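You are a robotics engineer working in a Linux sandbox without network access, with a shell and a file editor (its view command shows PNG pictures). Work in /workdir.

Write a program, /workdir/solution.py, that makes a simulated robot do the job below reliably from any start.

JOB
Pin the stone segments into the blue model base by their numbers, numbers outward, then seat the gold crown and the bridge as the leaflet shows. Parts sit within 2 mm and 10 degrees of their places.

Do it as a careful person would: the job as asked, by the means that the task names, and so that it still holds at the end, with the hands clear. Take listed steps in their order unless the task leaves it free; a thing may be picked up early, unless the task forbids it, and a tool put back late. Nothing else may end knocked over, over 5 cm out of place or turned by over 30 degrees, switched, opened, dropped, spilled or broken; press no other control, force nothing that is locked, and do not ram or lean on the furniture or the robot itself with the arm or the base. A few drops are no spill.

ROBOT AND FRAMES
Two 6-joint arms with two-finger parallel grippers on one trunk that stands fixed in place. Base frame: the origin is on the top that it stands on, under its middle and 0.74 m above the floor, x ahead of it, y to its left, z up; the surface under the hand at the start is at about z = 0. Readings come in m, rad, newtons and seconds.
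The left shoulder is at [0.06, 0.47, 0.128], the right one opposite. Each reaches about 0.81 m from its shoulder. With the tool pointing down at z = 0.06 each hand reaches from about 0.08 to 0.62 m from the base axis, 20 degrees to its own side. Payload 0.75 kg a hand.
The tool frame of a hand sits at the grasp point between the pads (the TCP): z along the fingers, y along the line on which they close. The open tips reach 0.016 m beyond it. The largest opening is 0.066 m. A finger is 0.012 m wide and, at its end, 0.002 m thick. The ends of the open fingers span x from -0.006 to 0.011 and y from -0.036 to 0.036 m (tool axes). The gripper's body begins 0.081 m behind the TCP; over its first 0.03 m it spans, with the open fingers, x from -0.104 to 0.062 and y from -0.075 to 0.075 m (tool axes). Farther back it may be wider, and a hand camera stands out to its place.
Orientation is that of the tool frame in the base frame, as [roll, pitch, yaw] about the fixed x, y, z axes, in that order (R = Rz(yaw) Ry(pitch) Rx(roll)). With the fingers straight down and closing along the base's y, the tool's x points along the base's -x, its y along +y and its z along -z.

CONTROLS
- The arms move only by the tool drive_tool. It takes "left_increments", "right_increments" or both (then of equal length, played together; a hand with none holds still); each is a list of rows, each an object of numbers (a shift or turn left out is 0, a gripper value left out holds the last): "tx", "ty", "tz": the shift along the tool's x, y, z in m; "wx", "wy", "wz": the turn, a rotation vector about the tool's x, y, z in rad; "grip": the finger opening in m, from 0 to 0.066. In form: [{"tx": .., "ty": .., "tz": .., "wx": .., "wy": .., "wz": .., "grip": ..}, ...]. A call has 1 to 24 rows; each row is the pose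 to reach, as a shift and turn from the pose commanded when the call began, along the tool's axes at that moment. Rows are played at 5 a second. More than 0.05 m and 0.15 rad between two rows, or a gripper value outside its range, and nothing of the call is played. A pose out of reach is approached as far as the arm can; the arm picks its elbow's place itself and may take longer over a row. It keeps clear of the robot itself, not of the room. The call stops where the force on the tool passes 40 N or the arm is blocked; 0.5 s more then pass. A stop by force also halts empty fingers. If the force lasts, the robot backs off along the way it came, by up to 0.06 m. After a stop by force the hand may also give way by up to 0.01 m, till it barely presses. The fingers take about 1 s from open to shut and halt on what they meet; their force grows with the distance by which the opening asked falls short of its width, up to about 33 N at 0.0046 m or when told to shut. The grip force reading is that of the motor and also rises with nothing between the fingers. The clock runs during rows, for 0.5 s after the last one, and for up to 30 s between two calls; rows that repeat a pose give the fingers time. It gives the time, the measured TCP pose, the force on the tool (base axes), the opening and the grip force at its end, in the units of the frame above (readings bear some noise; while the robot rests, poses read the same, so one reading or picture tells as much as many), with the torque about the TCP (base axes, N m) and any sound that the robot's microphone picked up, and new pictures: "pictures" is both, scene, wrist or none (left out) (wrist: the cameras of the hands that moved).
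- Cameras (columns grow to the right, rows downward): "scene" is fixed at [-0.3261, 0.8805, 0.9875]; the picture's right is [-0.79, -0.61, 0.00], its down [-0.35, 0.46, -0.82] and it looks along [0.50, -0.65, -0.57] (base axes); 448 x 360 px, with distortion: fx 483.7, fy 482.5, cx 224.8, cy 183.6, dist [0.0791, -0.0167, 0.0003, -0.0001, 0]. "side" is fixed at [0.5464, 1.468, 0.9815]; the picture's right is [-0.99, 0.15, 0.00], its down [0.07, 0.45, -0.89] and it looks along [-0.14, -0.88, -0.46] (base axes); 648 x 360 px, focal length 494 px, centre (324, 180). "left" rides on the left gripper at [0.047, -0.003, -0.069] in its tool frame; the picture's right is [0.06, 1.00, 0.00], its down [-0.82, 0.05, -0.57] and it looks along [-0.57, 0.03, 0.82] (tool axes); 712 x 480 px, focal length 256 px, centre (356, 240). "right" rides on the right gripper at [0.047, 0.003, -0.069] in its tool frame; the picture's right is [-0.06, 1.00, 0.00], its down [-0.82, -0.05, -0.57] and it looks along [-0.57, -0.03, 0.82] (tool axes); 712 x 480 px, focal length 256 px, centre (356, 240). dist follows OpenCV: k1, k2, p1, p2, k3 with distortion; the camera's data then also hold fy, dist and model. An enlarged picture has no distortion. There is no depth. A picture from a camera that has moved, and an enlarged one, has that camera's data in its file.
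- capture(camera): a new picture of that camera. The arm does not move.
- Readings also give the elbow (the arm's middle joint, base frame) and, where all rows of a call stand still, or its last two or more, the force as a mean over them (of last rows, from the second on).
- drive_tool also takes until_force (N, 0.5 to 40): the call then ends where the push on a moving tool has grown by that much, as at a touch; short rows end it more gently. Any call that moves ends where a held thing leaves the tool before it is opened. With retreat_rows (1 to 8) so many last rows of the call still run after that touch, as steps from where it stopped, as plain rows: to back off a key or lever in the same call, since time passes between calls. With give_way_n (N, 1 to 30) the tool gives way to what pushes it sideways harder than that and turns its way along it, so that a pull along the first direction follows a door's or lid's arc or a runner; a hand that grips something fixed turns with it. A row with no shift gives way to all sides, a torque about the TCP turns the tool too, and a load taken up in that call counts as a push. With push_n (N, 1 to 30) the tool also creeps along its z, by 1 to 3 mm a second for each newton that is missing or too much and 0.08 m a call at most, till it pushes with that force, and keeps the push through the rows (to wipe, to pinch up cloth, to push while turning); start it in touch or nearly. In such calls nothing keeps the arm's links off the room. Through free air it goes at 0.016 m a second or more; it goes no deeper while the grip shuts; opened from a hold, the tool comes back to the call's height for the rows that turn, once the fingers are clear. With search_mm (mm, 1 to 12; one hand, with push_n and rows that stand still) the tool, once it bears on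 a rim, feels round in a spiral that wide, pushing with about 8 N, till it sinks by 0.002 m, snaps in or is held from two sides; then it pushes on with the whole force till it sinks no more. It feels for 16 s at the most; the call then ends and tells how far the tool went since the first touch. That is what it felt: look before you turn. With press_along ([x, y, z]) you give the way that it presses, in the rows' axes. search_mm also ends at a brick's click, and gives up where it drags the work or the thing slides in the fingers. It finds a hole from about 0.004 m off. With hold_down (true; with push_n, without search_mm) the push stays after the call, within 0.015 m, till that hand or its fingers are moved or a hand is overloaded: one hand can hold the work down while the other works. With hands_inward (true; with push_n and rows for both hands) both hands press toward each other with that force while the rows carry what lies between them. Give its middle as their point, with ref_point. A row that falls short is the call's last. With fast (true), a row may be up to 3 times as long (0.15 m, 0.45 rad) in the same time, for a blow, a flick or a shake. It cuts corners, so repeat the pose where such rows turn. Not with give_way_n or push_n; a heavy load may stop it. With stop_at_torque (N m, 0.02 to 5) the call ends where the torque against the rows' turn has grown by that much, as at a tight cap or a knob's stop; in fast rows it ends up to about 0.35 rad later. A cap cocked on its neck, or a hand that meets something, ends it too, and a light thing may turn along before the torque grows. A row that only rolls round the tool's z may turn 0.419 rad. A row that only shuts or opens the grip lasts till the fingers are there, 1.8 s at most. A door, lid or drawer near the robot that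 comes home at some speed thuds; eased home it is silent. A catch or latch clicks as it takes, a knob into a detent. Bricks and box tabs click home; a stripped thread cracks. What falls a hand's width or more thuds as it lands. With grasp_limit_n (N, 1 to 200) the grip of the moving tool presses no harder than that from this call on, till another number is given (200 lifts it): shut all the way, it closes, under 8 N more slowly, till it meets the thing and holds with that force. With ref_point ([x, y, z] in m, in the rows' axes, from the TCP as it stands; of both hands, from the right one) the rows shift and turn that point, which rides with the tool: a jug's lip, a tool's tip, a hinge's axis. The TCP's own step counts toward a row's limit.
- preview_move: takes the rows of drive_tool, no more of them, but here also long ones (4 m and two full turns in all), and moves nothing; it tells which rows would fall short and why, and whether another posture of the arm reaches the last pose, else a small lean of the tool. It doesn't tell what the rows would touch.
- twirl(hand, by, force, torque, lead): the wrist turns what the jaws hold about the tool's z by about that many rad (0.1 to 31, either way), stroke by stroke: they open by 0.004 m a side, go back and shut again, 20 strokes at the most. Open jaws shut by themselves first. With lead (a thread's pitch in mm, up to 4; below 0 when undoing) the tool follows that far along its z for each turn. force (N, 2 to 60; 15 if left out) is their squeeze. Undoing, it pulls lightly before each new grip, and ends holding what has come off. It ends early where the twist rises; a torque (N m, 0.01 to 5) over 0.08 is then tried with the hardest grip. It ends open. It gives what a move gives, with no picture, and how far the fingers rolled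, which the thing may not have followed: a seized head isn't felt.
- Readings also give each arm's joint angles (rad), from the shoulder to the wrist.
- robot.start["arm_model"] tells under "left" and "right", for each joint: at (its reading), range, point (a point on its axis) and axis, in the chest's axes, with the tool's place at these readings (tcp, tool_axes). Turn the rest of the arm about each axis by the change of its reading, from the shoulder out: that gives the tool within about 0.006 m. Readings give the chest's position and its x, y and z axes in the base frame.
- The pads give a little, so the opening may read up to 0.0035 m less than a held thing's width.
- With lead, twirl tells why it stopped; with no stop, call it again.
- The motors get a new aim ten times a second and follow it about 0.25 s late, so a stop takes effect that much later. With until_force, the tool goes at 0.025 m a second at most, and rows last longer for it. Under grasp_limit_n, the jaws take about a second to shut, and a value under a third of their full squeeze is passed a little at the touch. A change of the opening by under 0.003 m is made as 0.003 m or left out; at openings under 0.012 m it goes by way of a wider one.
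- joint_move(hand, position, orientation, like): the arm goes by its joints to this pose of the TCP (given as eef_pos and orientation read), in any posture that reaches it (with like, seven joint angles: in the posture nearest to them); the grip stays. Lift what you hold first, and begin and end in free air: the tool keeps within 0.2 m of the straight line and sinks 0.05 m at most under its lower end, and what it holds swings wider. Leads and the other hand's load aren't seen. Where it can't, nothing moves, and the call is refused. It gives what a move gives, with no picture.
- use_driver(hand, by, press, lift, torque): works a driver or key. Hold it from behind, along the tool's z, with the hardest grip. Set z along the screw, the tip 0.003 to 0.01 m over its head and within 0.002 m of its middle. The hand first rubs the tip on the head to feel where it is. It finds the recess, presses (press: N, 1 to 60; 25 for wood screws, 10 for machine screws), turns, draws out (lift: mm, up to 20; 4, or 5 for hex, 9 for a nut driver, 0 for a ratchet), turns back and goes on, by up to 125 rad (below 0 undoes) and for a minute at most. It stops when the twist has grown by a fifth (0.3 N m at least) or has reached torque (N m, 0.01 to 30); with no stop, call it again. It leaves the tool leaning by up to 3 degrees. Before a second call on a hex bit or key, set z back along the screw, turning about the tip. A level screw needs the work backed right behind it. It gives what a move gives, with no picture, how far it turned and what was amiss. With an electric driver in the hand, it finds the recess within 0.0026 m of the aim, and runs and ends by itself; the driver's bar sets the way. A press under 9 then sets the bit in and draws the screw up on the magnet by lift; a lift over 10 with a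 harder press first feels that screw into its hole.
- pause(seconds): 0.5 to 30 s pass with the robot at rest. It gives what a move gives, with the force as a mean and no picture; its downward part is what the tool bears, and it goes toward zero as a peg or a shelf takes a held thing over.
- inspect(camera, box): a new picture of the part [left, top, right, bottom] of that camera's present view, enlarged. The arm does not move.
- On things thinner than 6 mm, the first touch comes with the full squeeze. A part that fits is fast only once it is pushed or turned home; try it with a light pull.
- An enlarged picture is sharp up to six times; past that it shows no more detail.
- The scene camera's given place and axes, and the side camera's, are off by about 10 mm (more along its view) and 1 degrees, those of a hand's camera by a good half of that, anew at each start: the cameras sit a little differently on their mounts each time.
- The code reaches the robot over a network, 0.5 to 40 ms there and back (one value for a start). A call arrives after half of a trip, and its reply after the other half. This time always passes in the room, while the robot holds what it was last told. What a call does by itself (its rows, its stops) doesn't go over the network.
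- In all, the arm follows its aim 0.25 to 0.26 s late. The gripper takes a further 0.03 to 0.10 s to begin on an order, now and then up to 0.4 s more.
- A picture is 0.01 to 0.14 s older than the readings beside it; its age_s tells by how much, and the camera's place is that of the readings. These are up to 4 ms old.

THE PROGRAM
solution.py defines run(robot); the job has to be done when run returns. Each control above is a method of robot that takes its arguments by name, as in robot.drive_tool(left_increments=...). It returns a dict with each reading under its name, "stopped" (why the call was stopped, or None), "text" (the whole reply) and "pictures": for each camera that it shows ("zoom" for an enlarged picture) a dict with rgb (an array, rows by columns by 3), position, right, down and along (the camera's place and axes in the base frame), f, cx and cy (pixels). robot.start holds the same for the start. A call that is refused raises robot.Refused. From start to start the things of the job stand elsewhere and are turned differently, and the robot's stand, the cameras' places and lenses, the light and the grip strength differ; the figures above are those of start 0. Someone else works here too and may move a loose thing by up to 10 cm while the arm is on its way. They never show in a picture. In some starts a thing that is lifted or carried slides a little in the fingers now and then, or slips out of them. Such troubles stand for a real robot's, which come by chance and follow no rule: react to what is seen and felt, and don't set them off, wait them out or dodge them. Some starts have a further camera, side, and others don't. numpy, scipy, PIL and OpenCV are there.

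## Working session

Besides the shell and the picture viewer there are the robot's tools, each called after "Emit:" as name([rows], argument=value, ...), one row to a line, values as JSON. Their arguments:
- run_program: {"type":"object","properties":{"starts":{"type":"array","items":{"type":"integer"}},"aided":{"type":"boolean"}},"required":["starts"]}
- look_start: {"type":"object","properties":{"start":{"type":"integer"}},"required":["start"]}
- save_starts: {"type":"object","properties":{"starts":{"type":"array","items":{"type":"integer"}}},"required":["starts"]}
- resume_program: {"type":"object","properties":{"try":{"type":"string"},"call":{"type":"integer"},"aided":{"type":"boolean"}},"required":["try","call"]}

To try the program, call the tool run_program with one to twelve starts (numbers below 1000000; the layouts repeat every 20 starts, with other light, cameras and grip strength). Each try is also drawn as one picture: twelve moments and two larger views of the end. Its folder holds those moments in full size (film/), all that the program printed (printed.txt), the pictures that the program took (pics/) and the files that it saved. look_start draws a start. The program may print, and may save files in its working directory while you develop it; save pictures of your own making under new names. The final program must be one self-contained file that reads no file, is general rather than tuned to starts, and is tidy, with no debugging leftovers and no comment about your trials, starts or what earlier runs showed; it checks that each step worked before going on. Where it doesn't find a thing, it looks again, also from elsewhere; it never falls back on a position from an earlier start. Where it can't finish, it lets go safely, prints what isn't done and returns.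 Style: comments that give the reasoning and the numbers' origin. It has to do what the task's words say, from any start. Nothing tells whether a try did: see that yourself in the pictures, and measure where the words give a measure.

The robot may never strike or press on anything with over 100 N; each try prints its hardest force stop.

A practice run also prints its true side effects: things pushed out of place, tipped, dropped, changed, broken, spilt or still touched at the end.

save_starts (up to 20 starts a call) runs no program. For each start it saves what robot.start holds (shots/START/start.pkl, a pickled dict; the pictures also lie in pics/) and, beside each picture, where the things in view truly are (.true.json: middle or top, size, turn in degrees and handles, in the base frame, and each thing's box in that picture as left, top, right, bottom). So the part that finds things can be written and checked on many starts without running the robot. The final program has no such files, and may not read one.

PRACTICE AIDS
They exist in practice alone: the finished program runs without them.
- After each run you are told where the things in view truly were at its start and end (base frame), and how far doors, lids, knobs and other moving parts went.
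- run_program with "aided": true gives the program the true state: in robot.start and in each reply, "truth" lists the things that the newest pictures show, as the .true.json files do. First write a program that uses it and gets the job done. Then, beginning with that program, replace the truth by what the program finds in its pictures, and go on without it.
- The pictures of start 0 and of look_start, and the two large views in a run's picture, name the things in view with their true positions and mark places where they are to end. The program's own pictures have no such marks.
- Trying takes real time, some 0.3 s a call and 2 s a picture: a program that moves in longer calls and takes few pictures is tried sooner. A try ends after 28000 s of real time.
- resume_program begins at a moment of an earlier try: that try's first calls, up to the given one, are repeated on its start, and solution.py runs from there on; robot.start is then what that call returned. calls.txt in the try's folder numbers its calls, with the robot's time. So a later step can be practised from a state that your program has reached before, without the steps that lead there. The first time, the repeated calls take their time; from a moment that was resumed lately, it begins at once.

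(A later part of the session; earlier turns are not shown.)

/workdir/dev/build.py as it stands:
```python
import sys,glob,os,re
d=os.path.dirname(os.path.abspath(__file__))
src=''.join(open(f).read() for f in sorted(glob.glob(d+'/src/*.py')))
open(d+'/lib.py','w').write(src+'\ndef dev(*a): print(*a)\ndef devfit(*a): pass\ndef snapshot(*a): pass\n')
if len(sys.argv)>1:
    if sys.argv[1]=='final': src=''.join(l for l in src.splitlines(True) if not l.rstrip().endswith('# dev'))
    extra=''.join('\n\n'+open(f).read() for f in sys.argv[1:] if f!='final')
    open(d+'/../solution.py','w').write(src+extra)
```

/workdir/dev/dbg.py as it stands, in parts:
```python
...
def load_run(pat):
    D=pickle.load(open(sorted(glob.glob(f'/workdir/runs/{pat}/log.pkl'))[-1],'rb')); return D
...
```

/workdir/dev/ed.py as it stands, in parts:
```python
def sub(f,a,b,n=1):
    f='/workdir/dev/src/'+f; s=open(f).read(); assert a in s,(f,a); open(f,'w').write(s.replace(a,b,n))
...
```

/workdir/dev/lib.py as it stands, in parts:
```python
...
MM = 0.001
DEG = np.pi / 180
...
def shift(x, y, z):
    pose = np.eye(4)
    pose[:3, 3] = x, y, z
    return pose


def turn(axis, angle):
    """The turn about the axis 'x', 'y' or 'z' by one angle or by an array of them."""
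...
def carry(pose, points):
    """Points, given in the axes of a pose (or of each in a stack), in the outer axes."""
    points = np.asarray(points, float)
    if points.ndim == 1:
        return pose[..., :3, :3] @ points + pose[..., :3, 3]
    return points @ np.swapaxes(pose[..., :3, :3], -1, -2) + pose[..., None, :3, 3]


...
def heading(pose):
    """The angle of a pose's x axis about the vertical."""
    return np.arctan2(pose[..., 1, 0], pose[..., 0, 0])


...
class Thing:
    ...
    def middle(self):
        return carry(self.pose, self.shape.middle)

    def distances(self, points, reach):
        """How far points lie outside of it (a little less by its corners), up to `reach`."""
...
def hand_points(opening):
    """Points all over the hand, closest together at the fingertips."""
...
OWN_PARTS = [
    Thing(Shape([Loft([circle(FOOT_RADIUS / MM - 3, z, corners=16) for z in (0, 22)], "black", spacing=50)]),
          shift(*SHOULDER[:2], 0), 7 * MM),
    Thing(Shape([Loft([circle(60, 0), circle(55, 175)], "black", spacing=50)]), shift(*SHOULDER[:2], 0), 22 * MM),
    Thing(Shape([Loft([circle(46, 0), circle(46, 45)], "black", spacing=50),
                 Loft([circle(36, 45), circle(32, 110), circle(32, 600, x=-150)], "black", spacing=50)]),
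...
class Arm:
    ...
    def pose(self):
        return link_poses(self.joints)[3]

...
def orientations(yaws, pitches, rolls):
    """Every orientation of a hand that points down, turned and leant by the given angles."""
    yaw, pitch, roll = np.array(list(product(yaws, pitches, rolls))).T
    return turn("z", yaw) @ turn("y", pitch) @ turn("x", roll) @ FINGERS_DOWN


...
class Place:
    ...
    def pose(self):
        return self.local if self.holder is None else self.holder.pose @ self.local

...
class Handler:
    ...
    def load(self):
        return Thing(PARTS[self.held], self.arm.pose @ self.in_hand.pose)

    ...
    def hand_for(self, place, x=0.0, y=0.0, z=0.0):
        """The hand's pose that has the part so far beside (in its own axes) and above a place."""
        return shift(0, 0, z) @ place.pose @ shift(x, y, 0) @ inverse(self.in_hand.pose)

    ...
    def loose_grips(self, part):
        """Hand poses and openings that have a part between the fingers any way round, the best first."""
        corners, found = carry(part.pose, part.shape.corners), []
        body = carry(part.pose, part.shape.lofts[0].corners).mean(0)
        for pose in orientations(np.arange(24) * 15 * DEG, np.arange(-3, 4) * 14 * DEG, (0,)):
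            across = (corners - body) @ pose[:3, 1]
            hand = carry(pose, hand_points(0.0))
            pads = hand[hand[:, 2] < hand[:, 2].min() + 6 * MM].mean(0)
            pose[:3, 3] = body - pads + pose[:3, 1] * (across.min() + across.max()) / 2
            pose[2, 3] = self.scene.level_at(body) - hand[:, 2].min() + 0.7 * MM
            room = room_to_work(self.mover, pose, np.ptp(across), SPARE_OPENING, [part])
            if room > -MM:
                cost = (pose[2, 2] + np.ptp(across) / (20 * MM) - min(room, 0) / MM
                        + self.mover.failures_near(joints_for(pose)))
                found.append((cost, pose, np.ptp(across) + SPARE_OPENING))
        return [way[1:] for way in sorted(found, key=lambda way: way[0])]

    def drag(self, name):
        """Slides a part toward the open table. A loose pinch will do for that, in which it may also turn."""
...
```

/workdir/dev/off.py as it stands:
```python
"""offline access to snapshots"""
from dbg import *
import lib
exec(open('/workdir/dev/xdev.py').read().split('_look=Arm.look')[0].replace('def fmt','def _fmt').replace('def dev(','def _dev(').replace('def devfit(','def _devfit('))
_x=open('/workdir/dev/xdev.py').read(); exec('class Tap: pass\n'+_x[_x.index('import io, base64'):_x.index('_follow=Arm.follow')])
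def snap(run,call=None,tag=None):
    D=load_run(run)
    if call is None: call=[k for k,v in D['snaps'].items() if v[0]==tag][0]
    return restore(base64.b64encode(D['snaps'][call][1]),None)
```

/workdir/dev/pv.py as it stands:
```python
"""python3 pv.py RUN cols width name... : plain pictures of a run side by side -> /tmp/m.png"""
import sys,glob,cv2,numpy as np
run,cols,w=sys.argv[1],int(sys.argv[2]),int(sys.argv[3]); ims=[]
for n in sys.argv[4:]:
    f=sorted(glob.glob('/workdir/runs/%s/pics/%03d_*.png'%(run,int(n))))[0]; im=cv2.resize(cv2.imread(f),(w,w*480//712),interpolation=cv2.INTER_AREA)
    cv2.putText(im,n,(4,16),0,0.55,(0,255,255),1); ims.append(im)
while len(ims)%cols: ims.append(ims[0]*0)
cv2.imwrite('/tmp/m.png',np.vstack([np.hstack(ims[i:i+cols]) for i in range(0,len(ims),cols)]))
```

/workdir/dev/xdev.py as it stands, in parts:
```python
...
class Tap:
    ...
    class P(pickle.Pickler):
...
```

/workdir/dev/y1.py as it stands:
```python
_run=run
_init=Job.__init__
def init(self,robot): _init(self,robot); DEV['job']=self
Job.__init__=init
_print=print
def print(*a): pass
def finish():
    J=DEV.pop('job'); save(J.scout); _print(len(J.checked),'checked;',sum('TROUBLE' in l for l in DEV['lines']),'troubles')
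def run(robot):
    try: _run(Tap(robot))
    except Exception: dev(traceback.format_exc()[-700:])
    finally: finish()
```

View /tmp/m.png

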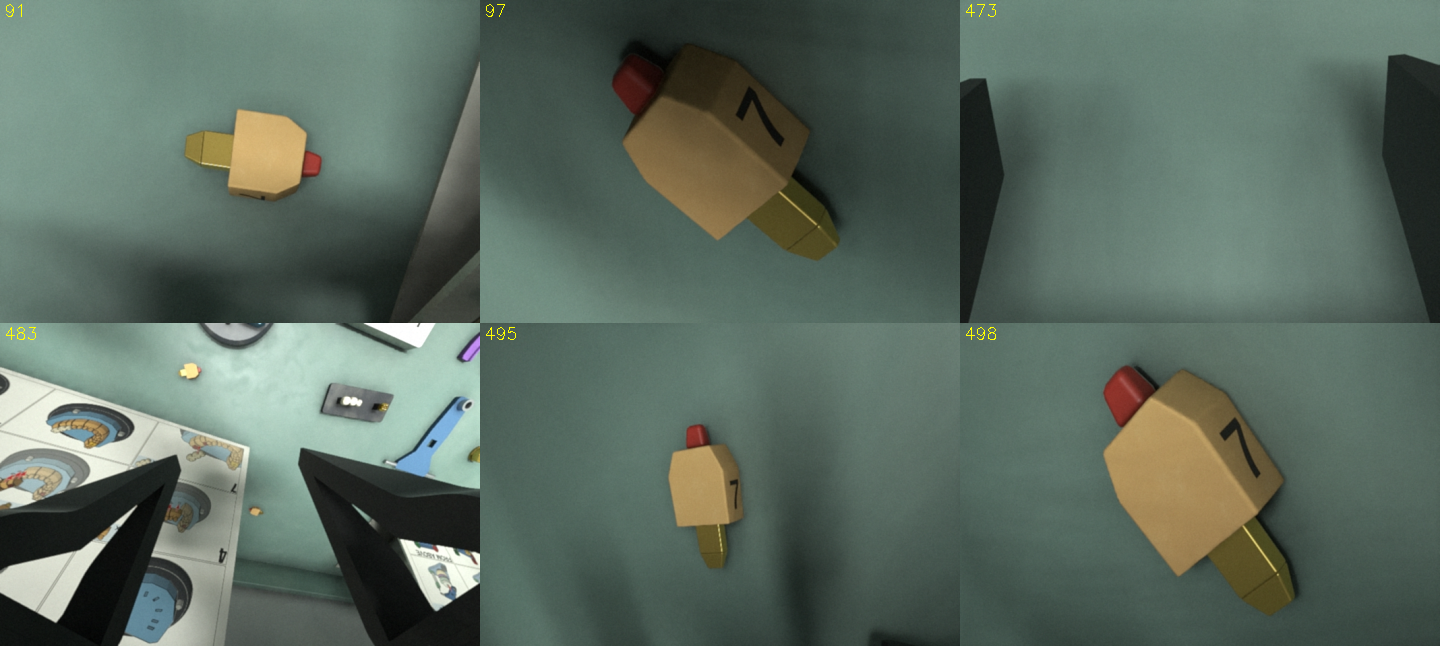

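```bash
cd /workdir && python3 - <<'EOF'
import json,glob,numpy as np
out=[]
for f in sorted(glob.glob('/workdir/runs/031_start100/pics/*.json')):
    n=int(f.split('/')[-1].split('_')[0])
    d=json.load(open(f))
    if n>680 and 'position' in d: out.append('%d%s(%.2f %.2f %.2f f%d)'%(n,f.split('_')[-1][0],*d['position'],d['f']))
print(' '.join(out[:70]))
EOF
```

```text
692z(0.35 -0.28 0.12 f484) 693z(0.35 -0.28 0.12 f1536) 704z(0.35 -0.27 0.12 f443) 705z(0.35 -0.27 0.12 f1536) 712r(0.31 -0.44 0.29 f256) 715r(0.37 -0.19 0.29 f256) 718r(0.15 -0.05 0.28 f256) 721r(0.14 -0.21 0.28 f256) 725z(0.32 -0.25 0.20 f455) 729z(0.28 -0.17 0.14 f1536) 730z(0.28 -0.17 0.14 f693) 732z(0.28 -0.17 0.12 f643) 733z(0.28 -0.17 0.12 f1536) 747z(0.28 -0.17 0.12 f624) 748z(0.28 -0.17 0.12 f1532) 760z(0.28 -0.17 0.12 f622) 761z(0.28 -0.17 0.12 f1532) 775z(0.28 -0.17 0.12 f627) 776z(0.28 -0.17 0.12 f1532) 783r(0.37 -0.23 0.29 f256) 786r(0.27 -0.03 0.28 f256) 789r(0.16 -0.09 0.28 f256) 792r(0.20 -0.25 0.25 f256) 795z(0.32 -0.24 0.21 f462) 805r(0.31 -0.44 0.29 f256) 808r(0.37 -0.19 0.29 f256) 812r(0.15 -0.05 0.28 f256) 815r(0.14 -0.21 0.27 f256) 818z(0.33 -0.24 0.21 f753) 821z(0.35 -0.05 0.14 f902) 824z(0.20 -0.18 0.13 f753) 827z(0.27 -0.20 0.08 f1146) 830z(0.22 -0.24 0.07 f1229) 833z(0.30 -0.15 0.07 f1254) 840z(0.19 -0.16 0.13 f1532) 848z(0.20 -0.16 0.13 f1532) 853z(0.31 -0.21 0.18 f1532) 854z(0.31 -0.21 0.18 f796) 856z(0.31 -0.21 0.16 f683) 857z(0.31 -0.21 0.16 f1532) 863z(0.31 -0.21 0.14 f1532) 869z(0.24 -0.28 0.12 f640) 870z(0.24 -0.28 0.12 f1532) 876z(0.36 -0.07 0.14 f1536) 882z(0.37 -0.07 0.14 f1280) 887z(0.35 -0.16 0.16 f1280) 888z(0.35 -0.16 0.16 f741) 890z(0.35 -0.16 0.14 f637) 891z(0.35 -0.16 0.14 f1280) 895z(0.35 -0.16 0.13 f1280) 901z(0.44 -0.16 0.13 f653) 902z(0.44 -0.16 0.13 f1536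) 907z(0.23 -0.27 0.11 f715) 908z(0.23 -0.27 0.11 f1532) 909z(0.23 -0.27 0.11 f714) 910z(0.23 -0.27 0.11 f1532) 911z(0.23 -0.27 0.11 f714) 912z(0.23 -0.27 0.11 f1532) 913z(0.23 -0.27 0.11 f715) 914z(0.23 -0.27 0.11 f1532) 917z(0.36 -0.33 0.11 f756) 918z(0.36 -0.33 0.11 f1536) 921z(0.43 -0.29 0.11 f720) 922z(0.43 -0.29 0.11 f1532) 925z(0.45 -0.22 0.11 f803) 926z(0.45 -0.22 0.11 f1532) 927z(0.45 -0.22 0.11 f806) 928z(0.45 -0.22 0.11 f1532) 929z(0.45 -0.22 0.11 f806) 930z(0.45 -0.22 0.11 f1532)
```

```bash
cd /workdir && ls runs/031_start100/pics | grep png | awk -F_ '$1>=630 && $1<=692' | tr '\n' ' '; python3 dev/pv.py 031_start100 4 370 693 705 730 733 748 776 857 863
```

```text
630_zoom.png 632_zoom.png 633_zoom.png 637_zoom.png 643_zoom.png 644_zoom.png 651_zoom.png 656_zoom.png 660_zoom.png 661_zoom.png 663_zoom.png 664_zoom.png 677_zoom.png 678_zoom.png 692_zoom.png 
```

View /tmp/m.png

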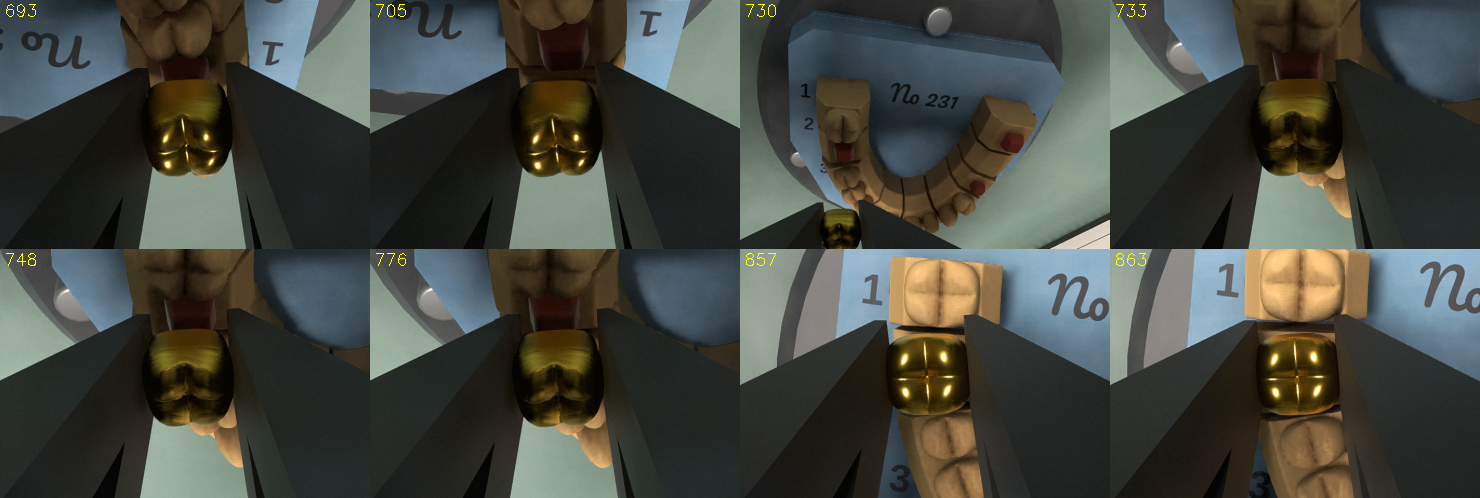

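```bash
cd /workdir/dev && python3 - <<'EOF'
from ed import sub
sub('n_handling.py','''        for pose in orientations(np.arange(24) * 15 * DEG, np.arange(-3, 4) * 14 * DEG, (0,)):
''','''        for pose in orientations(np.arange(48) * 7.5 * DEG, np.arange(-7, 8) * 8 * DEG, (0,)):
''')
EOF
python3 build.py; cat > t_far2.py <<'EOF'
from off import *
import lib,time,sys
lib.dev=lambda *a: None
J=snap(sys.argv[1],tag='install 7'); H=J.handler; H.mover.is_allowed=lambda hand,room=0: True
S=H.scene; part=S.parts[7]; P0=part.pose.copy(); m=part.middle.copy()
print([(t.pose[:2,3].round(3),round(heading(t.pose)/DEG)) for t in S.leaflets])
class Done(Exception): pass
def sg(*a,**k): raise Done
H.arm.set_grip=sg
for y in np.arange(-0.12,0.16,0.03):
    row=''
    for x in np.arange(0.43,0.61,0.03):
        part.pose=shift(x,y,0)@turn('z',-10*DEG)@shift(-m[0],-m[1],0)@P0
        t=time.time(); n=len(H.loose_grips(part)); t=time.time()-t
        try: H.drag(7); ok=' '
        except Done: ok='*'
        row+='%4d%s'%(n,ok)
    print('%.2f'%y,row,'%.1fs'%t,flush=True)
EOF
python3 t_far2.py 029_start32
```

```text
[(array([ 0.43, -0.35]), -2)]
-0.12   90*   1*   0    0    0    0  0.7s
-0.09  204*  95*  34*  19*   0    0  0.6s
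-0.06  269* 158*  56*  26*  15*   6* 0.6s
-0.03  246* 151*  91*  54*  30*  17* 0.5s
0.00  169* 125*  81*  54*  30*  15* 0.5s
0.03  125*  98*  58*  36*  23*  10* 0.5s
0.06   95*  73*  48*  29*  16*   4* 0.4s
0.09   60*  43*  28*  14*   4*   0  0.6s
0.12   27*  21*   9*   3*   0    0  0.4s
0.15    4*   6*   0    0    0    0  0.7s
```

```bash
cd /workdir/dev && python3 build.py xdev.py y1.py && python3 -m py_compile ../solution.py && rm -rf /tmp/src_032 && cp -r src /tmp/src_032; cp /tmp/final_031.py /workdir/dev/final_031.py
```

```text
(no output)
```

Emit:
run_program(starts=[100,108,109,111,112], aided=true)

```text
start 100: the program ran to its end; ended at 958 s after 720 calls; force stops 0; side effects: none; picture: runs/032_start100/film.png
truly, at the start (base frame, m): blue model base middle [0.337, -0.216, 0.015], turned 28.0 degrees; molar segment middle [0.186, -0.31, 0.004], turned 135.0 degrees; crown die middle [0.149, -0.121, 0.005], turned -75.0 degrees; three-tooth segment middle [0.143, 0.006, 0.018], turned -173.0 degrees; left incisor segment middle [0.226, -0.14, 0.018], turned 178.0 degrees; right incisor segment middle [0.224, -0.262, 0.018], turned -103.0 degrees; canine segment middle [0.359, -0.405, 0.018], turned -76.0 degrees; premolar die middle [0.282, 0.071, 0.003], turned -34.0 degrees; gap segment middle [0.412, -0.336, 0.005], turned 123.0 degrees; bridge die middle [0.226, 0.036, 0.005], turned 141.0 degrees; porcelain bridge middle [0.365, -0.029, 0.026], turned -91.0 degrees; incisal pin middle [0.44, 0.512, 0.049], turned -90.0 degrees; green upper model middle [0.343, 0.505, 0.014], turned -90.0 degrees; post rack middle [0.439, 0.56, 0.012], turned -90.0 degrees; articulator frame middle [0.307, 0.375, 0.011], turned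 -90.0 degrees; white mounting plate middle [0.349, 0.6, 0.015], turned -90.0 degrees
truly, at the end (base frame, m): blue model base middle [0.337, -0.216, 0.015], turned 28.0 degrees; molar segment middle [0.306, -0.215, 0.036], turned -58.0 degrees; crown die middle [0.312, -0.223, 0.035], turned -51.0 degrees; three-tooth segment middle [0.324, -0.234, 0.037], turned -35.0 degrees; left incisor segment middle [0.34, -0.239, 0.037], turned 6.0 degrees; right incisor segment middle [0.353, -0.232, 0.037], turned 48.0 degrees; canine segment middle [0.359, -0.219, 0.037], turned 85.0 degrees; premolar die middle [0.359, -0.208, 0.035], turned 99.0 degrees; gap segment middle [0.357, -0.199, 0.032], turned 107.0 degrees; bridge die middle [0.353, -0.19, 0.035], turned 114.0 degrees; gold crown middle [0.312, -0.223, 0.05], turned -51.0 degrees; porcelain bridge middle [0.355, -0.198, 0.05], turned 107.0 degrees; incisal pin middle [0.44, 0.512, 0.049], turned -90.0 degrees; green upper model middle [0.343, 0.505, 0.014], turned -90.0 degrees; die rack middle [0.267, -0.395, 0.009], turned -89.0 degrees; post rack middle [0.439, 0.56, 0.012], turned -90.0 degrees
11 checked; 0 troubles

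start 108: the program ran to its end; ended at 952 s after 737 calls; force stops 0; side effects: none; picture: runs/032_start108/film.png
truly, at the start (base frame, m): blue model base middle [0.21, -0.206, 0.015], turned 175.0 degrees; molar segment middle [0.081, -0.291, 0.004], turned 77.0 degrees; crown die middle [0.29, -0.357, 0.005], turned -9.0 degrees; three-tooth segment middle [0.266, -0.024, 0.018], turned 124.0 degrees; left incisor segment middle [0.169, -0.115, 0.018], turned -66.0 degrees; right incisor segment middle [0.219, -0.327, 0.025], turned -90.0 degrees; canine segment middle [0.279, -0.445, 0.018], turned 131.0 degrees; premolar die middle [0.328, 0.023, 0.003], turned -76.0 degrees; gap segment middle [0.297, -0.3, 0.005], turned 136.0 degrees; bridge die middle [0.14, -0.043, 0.005], turned 103.0 degrees; gold crown middle [0.374, -0.079, 0.026], turned -99.0 degrees; porcelain bridge middle [0.367, -0.128, 0.026], turned -99.0 degrees; incisal pin middle [0.39, 0.512, 0.049], turned -90.0 degrees; post rack middle [0.389, 0.56, 0.012], turned -90.0 degrees; green upper model middle [0.293, 0.505, 0.014], turned -90.0 degrees; leaflet middle [0.558, 0.375, 0.133], turned -90.0 degrees
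truly, at the end (base frame, m): blue model base middle [0.21, -0.206, 0.015], turned 175.0 degrees; molar segment middle [0.235, -0.224, 0.036], turned 89.0 degrees; crown die middle [0.235, -0.214, 0.035], turned 95.0 degrees; three-tooth segment middle [0.23, -0.198, 0.037], turned 114.0 degrees; left incisor segment middle [0.22, -0.185, 0.037], turned 153.0 degrees; right incisor segment middle [0.205, -0.184, 0.037], turned -166.0 degrees; canine segment middle [0.194, -0.191, 0.037], turned -129.0 degrees; premolar die middle [0.187, -0.201, 0.035], turned -115.0 degrees; gap segment middle [0.184, -0.209, 0.032], turned -106.0 degrees; bridge die middle [0.182, -0.219, 0.035], turned -99.0 degrees; gold crown middle [0.235, -0.214, 0.05], turned 96.0 degrees; porcelain bridge middle [0.184, -0.211, 0.05], turned -106.0 degrees; incisal pin middle [0.39, 0.512, 0.049], turned -90.0 degrees; post rack middle [0.389, 0.56, 0.012], turned -90.0 degrees; die rack middle [0.22, -0.395, 0.009], turned -91.0 degrees; green upper model middle [0.293, 0.505, 0.014], turned -90.0 degrees
11 checked; 0 troubles

start 109: the program ran to its end; ended at 1024 s after 762 calls; force stops 0; side effects: none; picture: runs/032_start109/film.png
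truly, at the start (base frame, m): blue model base middle [0.301, -0.218, 0.015], turned -88.0 degrees; molar segment middle [0.427, -0.362, 0.004], turned 9.0 degrees; crown die middle [0.197, -0.211, 0.005], turned 87.0 degrees; three-tooth segment middle [0.312, -0.081, 0.018], turned 117.0 degrees; left incisor segment middle [0.195, -0.046, 0.018], turned -166.0 degrees; right incisor segment middle [0.224, -0.305, 0.018], turned -177.0 degrees; canine segment middle [0.395, -0.284, 0.018], turned -26.0 degrees; premolar die middle [0.37, -0.13, 0.003], turned -82.0 degrees; gap segment middle [0.182, -0.413, 0.005], turned -151.0 degrees; bridge die middle [0.403, -0.216, 0.005], turned -40.0 degrees; gold crown middle [0.404, -0.002, 0.026], turned -108.0 degrees; porcelain bridge middle [0.389, -0.049, 0.026], turned -108.0 degrees; die rack middle [0.269, -0.035, 0.009], turned -90.0 degrees; crown stand middle [0.395, -0.029, 0.013], turned -108.0 degrees; purple bite record middle [0.25, 0.14, 0.004], turned -90.0 degrees; upper arm middle [0.375, 0.16, 0.008], turned -90.0 degrees
truly, at the end (base frame, m): blue model base middle [0.301, -0.218, 0.015], turned -88.0 degrees; molar segment middle [0.316, -0.191, 0.036], turned -174.0 degrees; crown die middle [0.306, -0.192, 0.035], turned -167.0 degrees; three-tooth segment middle [0.291, -0.199, 0.037], turned -151.0 degrees; left incisor segment middle [0.279, -0.211, 0.037], turned -110.0 degrees; right incisor segment middle [0.279, -0.226, 0.037], turned -68.0 degrees; canine segment middle [0.288, -0.236, 0.037], turned -31.0 degrees; premolar die middle [0.299, -0.241, 0.035], turned -18.0 degrees; gap segment middle [0.307, -0.243, 0.032], turned -9.0 degrees; bridge die middle [0.317, -0.244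, 0.035], turned -2.0 degrees; gold crown middle [0.306, -0.192, 0.05], turned -167.0 degrees; porcelain bridge middle [0.309, -0.243, 0.05], turned -9.0 degrees; die rack middle [0.269, -0.396, 0.009], turned -90.0 degrees; articulator frame middle [0.307, 0.375, 0.011], turned -90.0 degrees; green upper model middle [0.343, 0.505, 0.014], turned -90.0 degrees; incisal pin middle [0.44, 0.512, 0.049], turned -90.0 degrees
11 checked; 0 troubles

start 111: the program ran to its end; ended at 1211 s after 1011 calls; force stops 2, the hardest at 48 N; side effects: none; picture: runs/032_start111/film.png
truly, at the start (base frame, m): blue model base middle [0.327, -0.259, 0.015], turned -65.0 degrees; molar segment middle [0.193, -0.436, 0.004], turned 151.0 degrees; crown die middle [0.358, -0.436, 0.005], turned -86.0 degrees; three-tooth segment middle [0.199, -0.095, 0.018], turned -108.0 degrees; left incisor segment middle [0.156, -0.2, 0.018], turned -78.0 degrees; right incisor segment middle [0.152, -0.345, 0.018], turned 37.0 degrees; canine segment middle [0.218, -0.392, 0.018], turned -87.0 degrees; premolar die middle [0.212, -0.189, 0.003], turned 12.0 degrees; gap segment middle [0.107, -0.325, 0.005], turned 68.0 degrees; bridge die middle [0.156, -0.018, 0.005], turned -43.0 degrees; porcelain bridge middle [0.422, -0.087, 0.026], turned -68.0 degrees; incisal pin middle [0.44, 0.462, 0.049], turned -90.0 degrees; green upper model middle [0.343, 0.455, 0.014], turned -90.0 degrees; post rack middle [0.439, 0.51, 0.012], turned -90.0 degrees; white mounting plate middle [0.349, 0.55, 0.015], turned -90.0 degrees; black mounting plate middle [0.249, 0.45, 0.006], turned -90.0 degrees
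truly, at the end (base frame, m): blue model base middle [0.327, -0.259, 0.015], turned -65.0 degrees; molar segment middle [0.33, -0.228, 0.036], turned -150.0 degrees; crown die middle [0.321, -0.234, 0.035], turned -144.0 degrees; three-tooth segment middle [0.309, -0.246, 0.037], turned -128.0 degrees; left incisor segment middle [0.304, -0.262, 0.037], turned -86.0 degrees; right incisor segment middle [0.309, -0.275, 0.037], turned -45.0 degrees; canine segment middle [0.322, -0.281, 0.037], turned -8.0 degrees; premolar die middle [0.334, -0.281, 0.035], turned 6.0 degrees; gap segment middle [0.342, -0.28, 0.032], turned 14.0 degrees; bridge die middle [0.352, -0.277, 0.035], turned 21.0 degrees; gold crown middle [0.321, -0.233, 0.05], turned -144.0 degrees; porcelain bridge middle [0.343, -0.279, 0.05], turned 14.0 degrees; incisal pin middle [0.44, 0.462, 0.049], turned -90.0 degrees; green upper model middle [0.343, 0.455, 0.014], turned -90.0 degrees; post rack middle [0.439, 0.51, 0.012], turned -90.0 degrees; white mounting plate middle [0.349, 0.55, 0.015], turned -90.0 degrees
11 checked; 3 troubles

start 112: the program ran to its end; ended at 1020 s after 778 calls; force stops 0; side effects: none; picture: runs/032_start112/film.png
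truly, at the start (base frame, m): blue model base middle [0.249, -0.21, 0.015], turned -90.0 degrees; molar segment middle [0.286, -0.294, 0.004], turned -100.0 degrees; crown die middle [0.297, -0.383, 0.005], turned 111.0 degrees; three-tooth segment middle [0.085, 0.014, 0.018], turned 45.0 degrees; left incisor segment middle [0.022, -0.173, 0.018], turned 82.0 degrees; right incisor segment middle [0.15, -0.296, 0.018], turned 165.0 degrees; canine segment middle [0.28, -0.331, 0.018], turned 104.0 degrees; premolar die middle [0.464, -0.094, 0.003], turned -175.0 degrees; gap segment middle [0.099, -0.306, 0.005], turned -26.0 degrees; bridge die middle [0.35, -0.247, 0.005], turned 26.0 degrees; porcelain bridge middle [0.321, -0.022, 0.026], turned -82.0 degrees; incisal pin middle [0.39, 0.512, 0.049], turned -90.0 degrees; leaflet middle [0.558, 0.375, 0.133], turned -90.0 degrees; post rack middle [0.389, 0.56, 0.012], turned -90.0 degrees; leaflet middle [0.516, -0.349, 0.133], turned -92.0 degrees; green upper model middle [0.293, 0.505, 0.014], turned -90.0 degrees
truly, at the end (base frame, m): blue model base middle [0.249, -0.21, 0.015], turned -90.0 degrees; molar segment middle [0.265, -0.183, 0.036], turned -175.0 degrees; crown die middle [0.255, -0.185, 0.035], turned -169.0 degrees; three-tooth segment middle [0.24, -0.19, 0.037], turned -153.0 degrees; left incisor segment middle [0.227, -0.202, 0.037], turned -111.0 degrees; right incisor segment middle [0.227, -0.217, 0.037], turned -70.0 degrees; canine segment middle [0.236, -0.228, 0.037], turned -33.0 degrees; premolar die middle [0.246, -0.233, 0.035], turned -20.0 degrees; gap segment middle [0.254, -0.235, 0.032], turned -11.0 degrees; bridge die middle [0.264, -0.237, 0.035], turned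 -4.0 degrees; gold crown middle [0.255, -0.185, 0.05], turned -169.0 degrees; porcelain bridge middle [0.256, -0.235, 0.05], turned -11.0 degrees; incisal pin middle [0.39, 0.512, 0.049], turned -90.0 degrees; die rack middle [0.219, -0.396, 0.009], turned -89.0 degrees; leaflet middle [0.516, -0.349, 0.133], turned -92.0 degrees; leaflet middle [0.558, 0.375, 0.133], turned -90.0 degrees
11 checked; 1 troubles
```

```bash
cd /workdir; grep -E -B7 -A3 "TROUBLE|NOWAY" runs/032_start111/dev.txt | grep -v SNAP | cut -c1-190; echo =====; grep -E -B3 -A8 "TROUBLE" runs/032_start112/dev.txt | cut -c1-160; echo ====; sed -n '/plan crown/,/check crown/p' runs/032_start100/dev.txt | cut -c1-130
```

```text
 513  623s p120   in [-0.2  1.  10. ] [-2.0, 1.4, 6.5]
 515  626s p120   over [ 0.5  0.3 12.6]
 516  627s p120   in [ 0.5  0.2 10. ] [-1.0, -0.6, 4.6]
 518  628s p121     fit rack1 m0.92 n199 (-0.1 0.3 0.0 | -0.0 -0.1 0.1)
 519  628s p122     fit 7 m0.43 n172 (0.7 -0.1 0.3 | -0.6 0.4 0.1)
 520  628s p123     fit 7 m0.93 n178 (1.0 -0.1 0.5 | -0.8 -6.7 0.1)
 520  628s p123   swung 0.93 (1.0 -0.1 0.5 | -0.8 -6.7 0.1)
 520  628s p123 NOWAY it has slid in the fingers
 523  628s p123  plan 7 cost 5.0 tilt 49 w 16 to rack
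 526  638s p124     fit 7 m0.95 n178 (0.0 0.0 0.1 | 0.0 0.0 0.1)
 527  638s p125     fit rack1 m0.99 n190 (0.0 -0.1 0.3 | -0.0 0.1 0.1)
--
 698  835s p166     fit 9 m0.94 n176 (0.0 -0.0 0.0 | -0.1 0.0 0.1)
 699  837s p166   over [ 1.9  3.9 15.2]
 700  838s p166   in [ 2.7  5.2 14.3] [-5.4, -0.3, 30.7]
 702  841s p166   over [ 1.9  3.9 15.2]
 703  842s p166   in [ 2.5  4.9 13.8] [-0.7, -3.4, 28.1]
 705  845s p166   over [ 1.8  2.8 15.5]
 706  846s p166 STOP [-0.38  0.07  2.58  0.93  1.2   0.55] [-0.39  0.06  2.57  0.92  1.21  0.57] ["right joints allow a turn about the tool's z of: [0.698, -3.491]", 'stops so far: 1, the ha
 706  846s p166 TROUBLE stopped in row 4 (right hand): the force on the tool passed its limit at 45 N (the readings are from after the stop); the commanded pose is now the measured one
 708  848s p166 AIM [  2. -17. -10.   3.   4.   2.] None
 723  864s p171     fit base m0.84 n1157 (0.4 -0.5 -1.0 | 0.2 0.0 0.3)
--
 732  872s p174     fit rack1 m0.90 n79 (0.0 0.3 0.1 | 0.0 0.0 0.1)
 733  872s p175     fit 9 m0.92 n176 (0.0 0.0 0.0 | 0.0 -0.1 -0.1)
 734  874s p175   over [ 1.4 -2.  14.8]
 735  875s p175   in [ 2.1 -2.4 14.2] [-7.7, -4.3, 34.0]
 737  878s p175   over [ 2.  -2.1 14.7]
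 738  879s p175 STOP [ 0.59  0.13  2.5  -0.82  1.28 -0.36] [ 0.58  0.1   2.49 -0.82  1.29 -0.39] ["right joints allow a turn about the tool's z of: [3.316, -2.618]", 'stops so far: 2, the ha
 738  879s p175 TROUBLE stopped in row 3 (right hand): the force on the tool passed its limit at 48 N (the readings are from after the stop); the commanded pose is now the measured one
 740  881s p175 AIM [ -2. -10.  -7.  -5.  -0.  -2.] None
 758  900s p181     fit base m0.92 n407 (-0.4 1.1 0.6 | 0.1 -0.1 -0.0)
 758  900s p181 survey 2 1 0 6 3 -0.63
 758  900s p181 ['1', '2', '3', '4', '5', '6', '7', '8', 'bridge', 'crown']
 759  900s p181 PREVIEW right hand would fall short: row 23, 24 (row 23: joint 6 at its end (1 is at the shoulder); short by 0.002 m and 0.506 rad; another posture of the arm reaches the las
 760  900s p181 PREVIEW right hand would fall short: row 23, 24 (row 23: joint 6 at its end (1 is at the shoulder); short by 0.002 m and 0.524 rad; another posture of the arm reaches the las
 767  921s p181 TROUBLE it has been set down for a new grip
 785  942s p186     fit base m0.86 n1946 (0.1 -0.8 -0.1 | 0.1 0.1 -0.1)
 785  942s p186 survey 2 1 1 5 3 -0.626
--
 916 1108s p220   in [-1.6 -0.2  3.3] [0.3, 0.3, 5.2]
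 917 1110s p220   over [ 0.4 -0.7  8.8]
 918 1111s p220   in [-0.7  0.8  1.5] [-0.6, 0.7, 1.9]
 919 1113s p220   down [-0.9  0.8  1.5] [-1.2, -0.3, 2.2]
 920 1113s p221     fit bridge m0.69 n103 (0.6 -0.0 -0.3 | 0.2 1.0 0.2)
 921 1113s p222     fit bridge m0.92 n33 (-4.6 0.3 -8.4 | -0.9 3.1 -0.3)
 921 1113s p222   swung 0.92 (-4.6 0.3 -8.4 | -0.9 3.1 -0.3)
 921 1113s p222 NOWAY it has slid in the fingers
 922 1113s p222  plan bridge cost 0.0 tilt 3 w 10 to base
 925 1117s p223     fit bridge m0.62 n110 (0.4 -0.2 0.8 | 0.6 0.3 -0.1)
 926 1117s p224     fit bridge m0.91 n98 (4.8 -0.3 9.1 | 1.5 -9.4 0.3)
 926 1117s p224   swung 0.91 (4.8 -0.3 9.1 | 1.5 -9.4 0.3)
 926 1117s p224 NOWAY it has slid in the fingers
 927 1117s p224  plan bridge cost 0.0 tilt 5 w 10 to base
 930 1121s p225     fit bridge m0.91 n99 (-0.1 -0.0 -0.4 | -0.0 -0.5 0.2)
 931 1121s p226     fit base m0.80 n1677 (0.3 -0.1 -0.1 | 0.1 0.1 -0.1)
=====
 595  803s p146   over [-0.6  0.  12.8]
 596  804s p146   in [-0.4 -1.1  9.3] [-0.5, 1.0, 1.6]
 597  805s p146 STOP [ 0.79  0.03  2.53 -0.54  1.3  -0.41] [ 0.79  0.02  2.53 -0.54  1.31 -0.42] ["right hand out of reach, approached as far as the arm can: ro
 597  805s p146 TROUBLE a row fell short
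 598  806s p146 SNAP trouble
 599  807s p146 AIM [ -2. -22.  -7.  -2.   6.  -4.] None
 614  822s p151     fit base m0.84 n918 (0.6 -0.8 -0.3 | 0.0 0.0 0.1)
 614  822s p151 survey 2 1 0 3 3 -0.582
 614  822s p151 ['1', '2', '3', '4', '5', '6', '7', '8', 'bridge', 'crown']
 614  822s p151 == 9
 614  822s p151 SNAP install 9
 617  822s p151  plan 9 cost 5.0 tilt 47 w 16 to rack
====
 621  843s p159  plan crown cost 2.3 tilt 11 w 11 to base
 625  852s p160     fit crown m0.93 n48 (-0.0 0.3 -0.7 | 0.2 0.2 0.9)
 631  862s p160  grip 9.5 of 10.6 20.4
 633  863s p161     fit crown m0.93 n28 (-1.0 -0.1 0.1 | 0.0 0.3 -0.5)
 637  867s p162     fit crown m0.93 n28 (-0.3 0.0 0.2 | -0.1 0.8 0.2)
 638  867s p163     fit base m0.82 n2143 (0.1 0.0 -0.2 | 0.1 -0.1 -0.1)
 639  869s p163 SNAP insert crown
 640  869s p164     fit base m0.79 n1848 (0.1 0.1 0.4 | 0.2 -0.1 -0.1)
 641  869s p165     fit crown m0.93 n28 (-0.2 -0.0 0.1 | -0.1 1.0 -0.0)
 641  869s p165   over [ 0.3 -0.  10. ]
 642  871s p165   in [0.7 0.7 0.8] [-1.4, -0.5, -1.5]
 643  872s p165   down [0.3 0.7 0.5] [0.4, -0.3, -0.8]
 644  872s p166     fit crown m0.95 n18 (-0.1 0.0 0.1 | 0.1 -0.0 0.3)
 644  872s p166   seen [0.2 0.7 0.6]
 650  882s p167     fit base m0.92 n1685 (-0.1 0.1 -0.3 | 0.1 -0.1 0.2)
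 651  882s p168     fit crown m0.95 n49 (0.2 0.2 0.2 | -0.0 -0.1 -0.2)
 651  882s p168   check crown m0.95 (0.2 0.2 0.2 | -0.0 -0.1 -0.2) None
```

```bash
cd /workdir && awk '$1>=676 && $1<=706' runs/032_start111/dev.txt | cut -c1-150; cat dev/src/d_robot_model.py; sed -n '/    def put(/,/    def insert/p' dev/src/n_handling.py | grep -v "# dev$"
```

```text
 677  801s p160  plan 9 cost 5.9 tilt 54 w 16 to rack
 682  813s p161     fit 9 m0.86 n250 (-0.1 0.4 -0.0 | -0.3 -0.1 -0.1)
 686  819s p161  grip 15.1 of 16.2 20.0
 688  821s p162     fit 9 m0.86 n178 (0.1 -0.0 -0.4 | 0.2 -0.2 -0.0)
 694  833s p163     fit 9 m0.95 n176 (0.2 0.0 0.3 | -0.1 0.6 0.1)
 695  833s p164     fit rack1 m0.99 n121 (-0.6 0.7 -0.1 | -0.0 0.1 0.7)
 696  835s p164 SNAP insert 9
 697  835s p165     fit rack1 m0.99 n79 (0.2 0.1 1.0 | -0.0 -0.2 -0.2)
 698  835s p166     fit 9 m0.94 n176 (0.0 -0.0 0.0 | -0.1 0.0 0.1)
 699  837s p166   over [ 1.9  3.9 15.2]
 700  838s p166   in [ 2.7  5.2 14.3] [-5.4, -0.3, 30.7]
 702  841s p166   over [ 1.9  3.9 15.2]
 703  842s p166   in [ 2.5  4.9 13.8] [-0.7, -3.4, 28.1]
 705  845s p166   over [ 1.8  2.8 15.5]
 706  846s p166 STOP [-0.38  0.07  2.58  0.93  1.2   0.55] [-0.39  0.06  2.57  0.92  1.21  0.57] ["right joints allow a turn about the tool's z of: [0
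 706  846s p166 TROUBLE stopped in row 4 (right hand): the force on the tool passed its limit at 45 N (the readings are from after the stop); the comm


# ---------------------------------------------------------------------------
# The robot's own shapes (mm), measured in the hand cameras' pictures
# ---------------------------------------------------------------------------

WIDE_OPEN = 66 * MM
FINGER_TIP = np.array([3.8, 0, 15.3]) * MM      # the middle of the tips' edge, in the tool's axes
# Sections of a finger: z, least and greatest x, inner and outer face beyond half the opening.
FINGER_SECTIONS = [(15.3, -1.26, 8.86, 0.0, 1.56), (-12, -10.8, 14.3, 2.9, 13.6),
                   (-54, -30, 32, 5.0, 28), (-75, -30, 32, 5.0, 28)]
HAND_BODY = [box((-25, 25), (-76, 76), (-105, -75)),        # the fingers' rail
             box((47, 69), (-10, 14), (-89, -67)),          # the camera
             box((-110, -25), (-23, 23), (-150, -103)),     # the housing opposite
             box((-35, 45), (-35, 35), (-200, -105))]       # the gripper's motor


def finger_rings(opening, side, sections):
    return [[(x, side * (opening / MM / 2 + y), z)
             for x, y in ((low, inner), (high, inner), (high, outer), (low, outer))]
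            for z, low, high, inner, outer in sections]


@lru_cache(maxsize=None)
def fingers(opening):
    """The fingers' ends, whose outline shows where the camera sits."""
    shape = Shape([Loft(finger_rings(opening, side, FINGER_SECTIONS[:2]), "black", crease=np.pi, spacing=1.0)
                   for side in (-1, 1)])
    # Where the model is cut off, the real fingers go on.
    shape.trust = shape.trust * (shape.points[:, 2] > (FINGER_SECTIONS[1][0] + 0.5) * MM)
    return shape


@lru_cache(maxsize=None)
def hand_shape(opening):
    return Shape([Loft(finger_rings(opening, side, FINGER_SECTIONS[:3]), "black", spacing=50) for side in (-1, 1)])


@lru_cache(maxsize=None)
def hand_points(opening):
    """Points all over the hand, closest together at the fingertips."""
    levels = [16.3, 13.5, 10, 7, 4, 0, -4, -8, -12, -18, -25, -33, -42, -54, -66]
    # The fingers' stated width and length are a millimetre more all round than their outline shows.
    table = np.array(FINGER_SECTIONS[::-1]) + (1, -1, 1, 0, 0)
    sections = np.column_stack([np.interp(levels, table[:, 0], column) for column in table.T])
    rings = np.concatenate([finger_rings(opening, side, sections) for side in (-1, 1)]) * MM
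    between = (rings + np.roll(rings, 1, axis=1)) / 2
    return np.concatenate([rings.reshape(-1, 3), between.reshape(-1, 3)] +
                          [part for loft in HAND_BODY for part in (loft.corners, loft.samples[:, :3])])


def allowance(points):
    """How much of the usual margin each point of the hand may use up: the tips are placed most exactly."""
    return 2.3 * MM * np.clip(1 - (FINGER_TIP[2] - points[:, 2]) / (50 * MM), 0, 1)


LINK_RADIUS = 45 * MM
FOOT_RADIUS = 108 * MM
# The margins are those from which preview_move lets the hand pass.
OWN_PARTS = [
    Thing(Shape([Loft([circle(FOOT_RADIUS / MM - 3, z, corners=16) for z in (0, 22)], "black", spacing=50)]),
          shift(*SHOULDER[:2], 0), 7 * MM),
    Thing(Shape([Loft([circle(60, 0), circle(55, 175)], "black", spacing=50)]), shift(*SHOULDER[:2], 0), 22 * MM),
    Thing(Shape([Loft([circle(46, 0), circle(46, 45)], "black", spacing=50),
                 Loft([circle(36, 45), circle(32, 110), circle(32, 600, x=-150)], "black", spacing=50)]),
          np.eye(4), 4 * MM)]
    def put(self, place):
        arm, name = self.arm, self.held
        # Its neighbour is a millimetre away, so a segment comes down a little to the other side.
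        aside = -1.2 * MM if place.holder is self.scene.base and name in SEGMENTS else 0
        self.mover.travel(self.hand_for(place, x=aside, z=place.approach))
        self.measure_load()
        if place.holder is None:
            arm.slide(self.hand_for(place, z=4 * MM))
            arm.slide(self.hand_for(place), learn=False)
        else:
            self.scout.measure(place.holder, spread(2.5 * MM, (*LEVEL, 2 * DEG)), [self.load])
            arm.slide(self.hand_for(place, x=aside, z=place.poised + 0.7 * MM))
            self.insert(place)
        self.release(place)

    def insert(self, place):
```

```bash
cd /workdir/dev && python3 build.py && cat > t_touch.py <<'EOF'
from off import *
import lib,sys,re,glob
lib.dev=lambda *a: None
for run,call in (('032_start111',696),('032_start111',731)):
    D=load_run(run); call=min(D['snaps'],key=lambda k:abs(k-call)); print(run,call,D['snaps'][call][0])
    H,place=snap(run,call); arm=H.arm
    print(' place',place.pose[:3,3].round(3),'racks',[r.pose[:3,3].round(4) for r in H.scene.racks],'base',H.scene.base.pose[:3,3].round(4))
    for z in (14.3*MM,place.slack):
        hand=H.hand_for(place,z=z); loc=hand_points(round(arm.opening,3)); P=carry(hand,loc)
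        print(' z',round(z/MM,1),'hand',hand[:3,3].round(3),'zaxis',hand[:3,2].round(2),'x',hand[:3,0].round(2),'y',hand[:3,1].round(2))
        i=np.argsort(P[:,2])[:1]; print('  lowest',(loc[i]/MM).round(),(P[i]/MM).round())
        far=loc[:,2]<-60*MM; j=np.flatnonzero(far)[np.argsort(P[far,2])[:2]]; print('  lowest body',(loc[j]/MM).round().tolist(),(P[j]/MM).round().tolist())
        for t in OWN_PARTS+H.scene.things:
            d=t.distances(P,0.03); k=d.argmin()
            if d[k]<0.02: print('  near',type(t).__name__,type(t.shape).__name__,t.middle.round(3),round(d[k]/MM,1),(loc[k]/MM).round())
EOF
python3 t_touch.py; grep -B12 "STOP" ../runs/029_start21/dev.txt | cut -c1-140
```

```text
032_start111 696 insert 9
 place [ 0.27 -0.38  0.02] racks [array([ 0.27, -0.44,  0.02]), array([ 0.27, -0.08,  0.02])] base [ 0.32 -0.26  0.03]
 z 14.3 hand [ 0.27 -0.39  0.05] zaxis [-0.02  0.82 -0.58] x [-0.01  0.58  0.82] y [ 1.    0.03 -0.  ]
  lowest [[-110.   23. -103.]] [[ 292. -537.   15.]]
  lowest body [[-110.0, 23.0, -103.0], [-110.0, 19.0, -103.0]] [[292.0, -537.0, 15.0], [288.0, -537.0, 15.0]]
  near Thing Rack [ 0.27 -0.44  0.01] 5.4 [ -98.   23. -103.]
 z 3.9 hand [ 0.27 -0.39  0.04] zaxis [-0.02  0.82 -0.58] x [-0.01  0.58  0.82] y [ 1.    0.03 -0.  ]
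  lowest [[-110.   23. -103.]] [[ 292. -537.    5.]]
  lowest body [[-110.0, 23.0, -103.0], [-110.0, 19.0, -103.0]] [[292.0, -537.0, 5.0], [288.0, -537.0, 5.0]]
  near Thing Rack [ 0.27 -0.44  0.01] 3.0 [ -91.  -23. -103.]
032_start111 731 insert 9
 place [ 0.27 -0.51  0.02] racks [array([ 0.27, -0.44,  0.02]), array([ 0.27, -0.08,  0.02])] base [ 0.32 -0.26  0.03]
 z 14.3 hand [ 0.27 -0.5   0.05] zaxis [ 0.01 -0.82 -0.58] x [ 0.01 -0.58  0.82] y [-1.   -0.01 -0.  ]
  lowest [[-110.   23. -103.]] [[ 243. -350.   16.]]
  lowest body [[-110.0, 23.0, -103.0], [-110.0, 19.0, -103.0]] [[243.0, -350.0, 16.0], [247.0, -350.0, 16.0]]
  near Thing Rack [ 0.27 -0.44  0.01] 5.6 [ -98.   23. -103.]
 z 3.9 hand [ 0.27 -0.5   0.04] zaxis [ 0.01 -0.82 -0.58] x [ 0.01 -0.58  0.82] y [-1.   -0.01 -0.  ]
  lowest [[-110.   23. -103.]] [[ 243. -350.    5.]]
  lowest body [[-110.0, 23.0, -103.0], [-110.0, 19.0, -103.0]] [[243.0, -350.0, 5.0], [247.0, -350.0, 5.0]]
  near Thing Shape [ 0.32 -0.26  0.01] 14.9 [-110.  -23. -146.]
  near Thing Rack [ 0.27 -0.44  0.01] 2.5 [ -91.   23. -103.]
  93  145s p28  view 5 [0.85] 289 3 False
  96  152s p29  view 5 [0.85 0.94] 808 999 True
 100  160s p30  view 9 [0.96] 397 1 False
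 104  173s p31  view 9 [0.95 0.95] 766 15 False
 108  183s p32  view 9 [0.95 0.95 0.94] 1160 999 True
 112  191s p33  view 3 [0.85] 414 999 False
 115  199s p34  view 3 [0.85 0.9 ] 1085 999 True
 115  199s p34 ['1', '2', '3', '4', '5', '6', '7', '8', '9', 'bridge', 'crown']
 115  199s p34 == 1
 115  199s p34 SNAP install 1
 117  199s p34  plan 1 cost 2.2 tilt 42 w 16 to base
 122  208s p35     fit 1 m0.95 n227 (-0.3 -0.5 -0.4 | -0.1 -2.5 -1.2)
 132  221s p35 STOP [0.34 0.34 2.25 0.26 1.43 0.27] [0.34 0.3  2.26 0.27 1.44 0.27] ["right joints allow a turn about the tool's z of: [2.79
```

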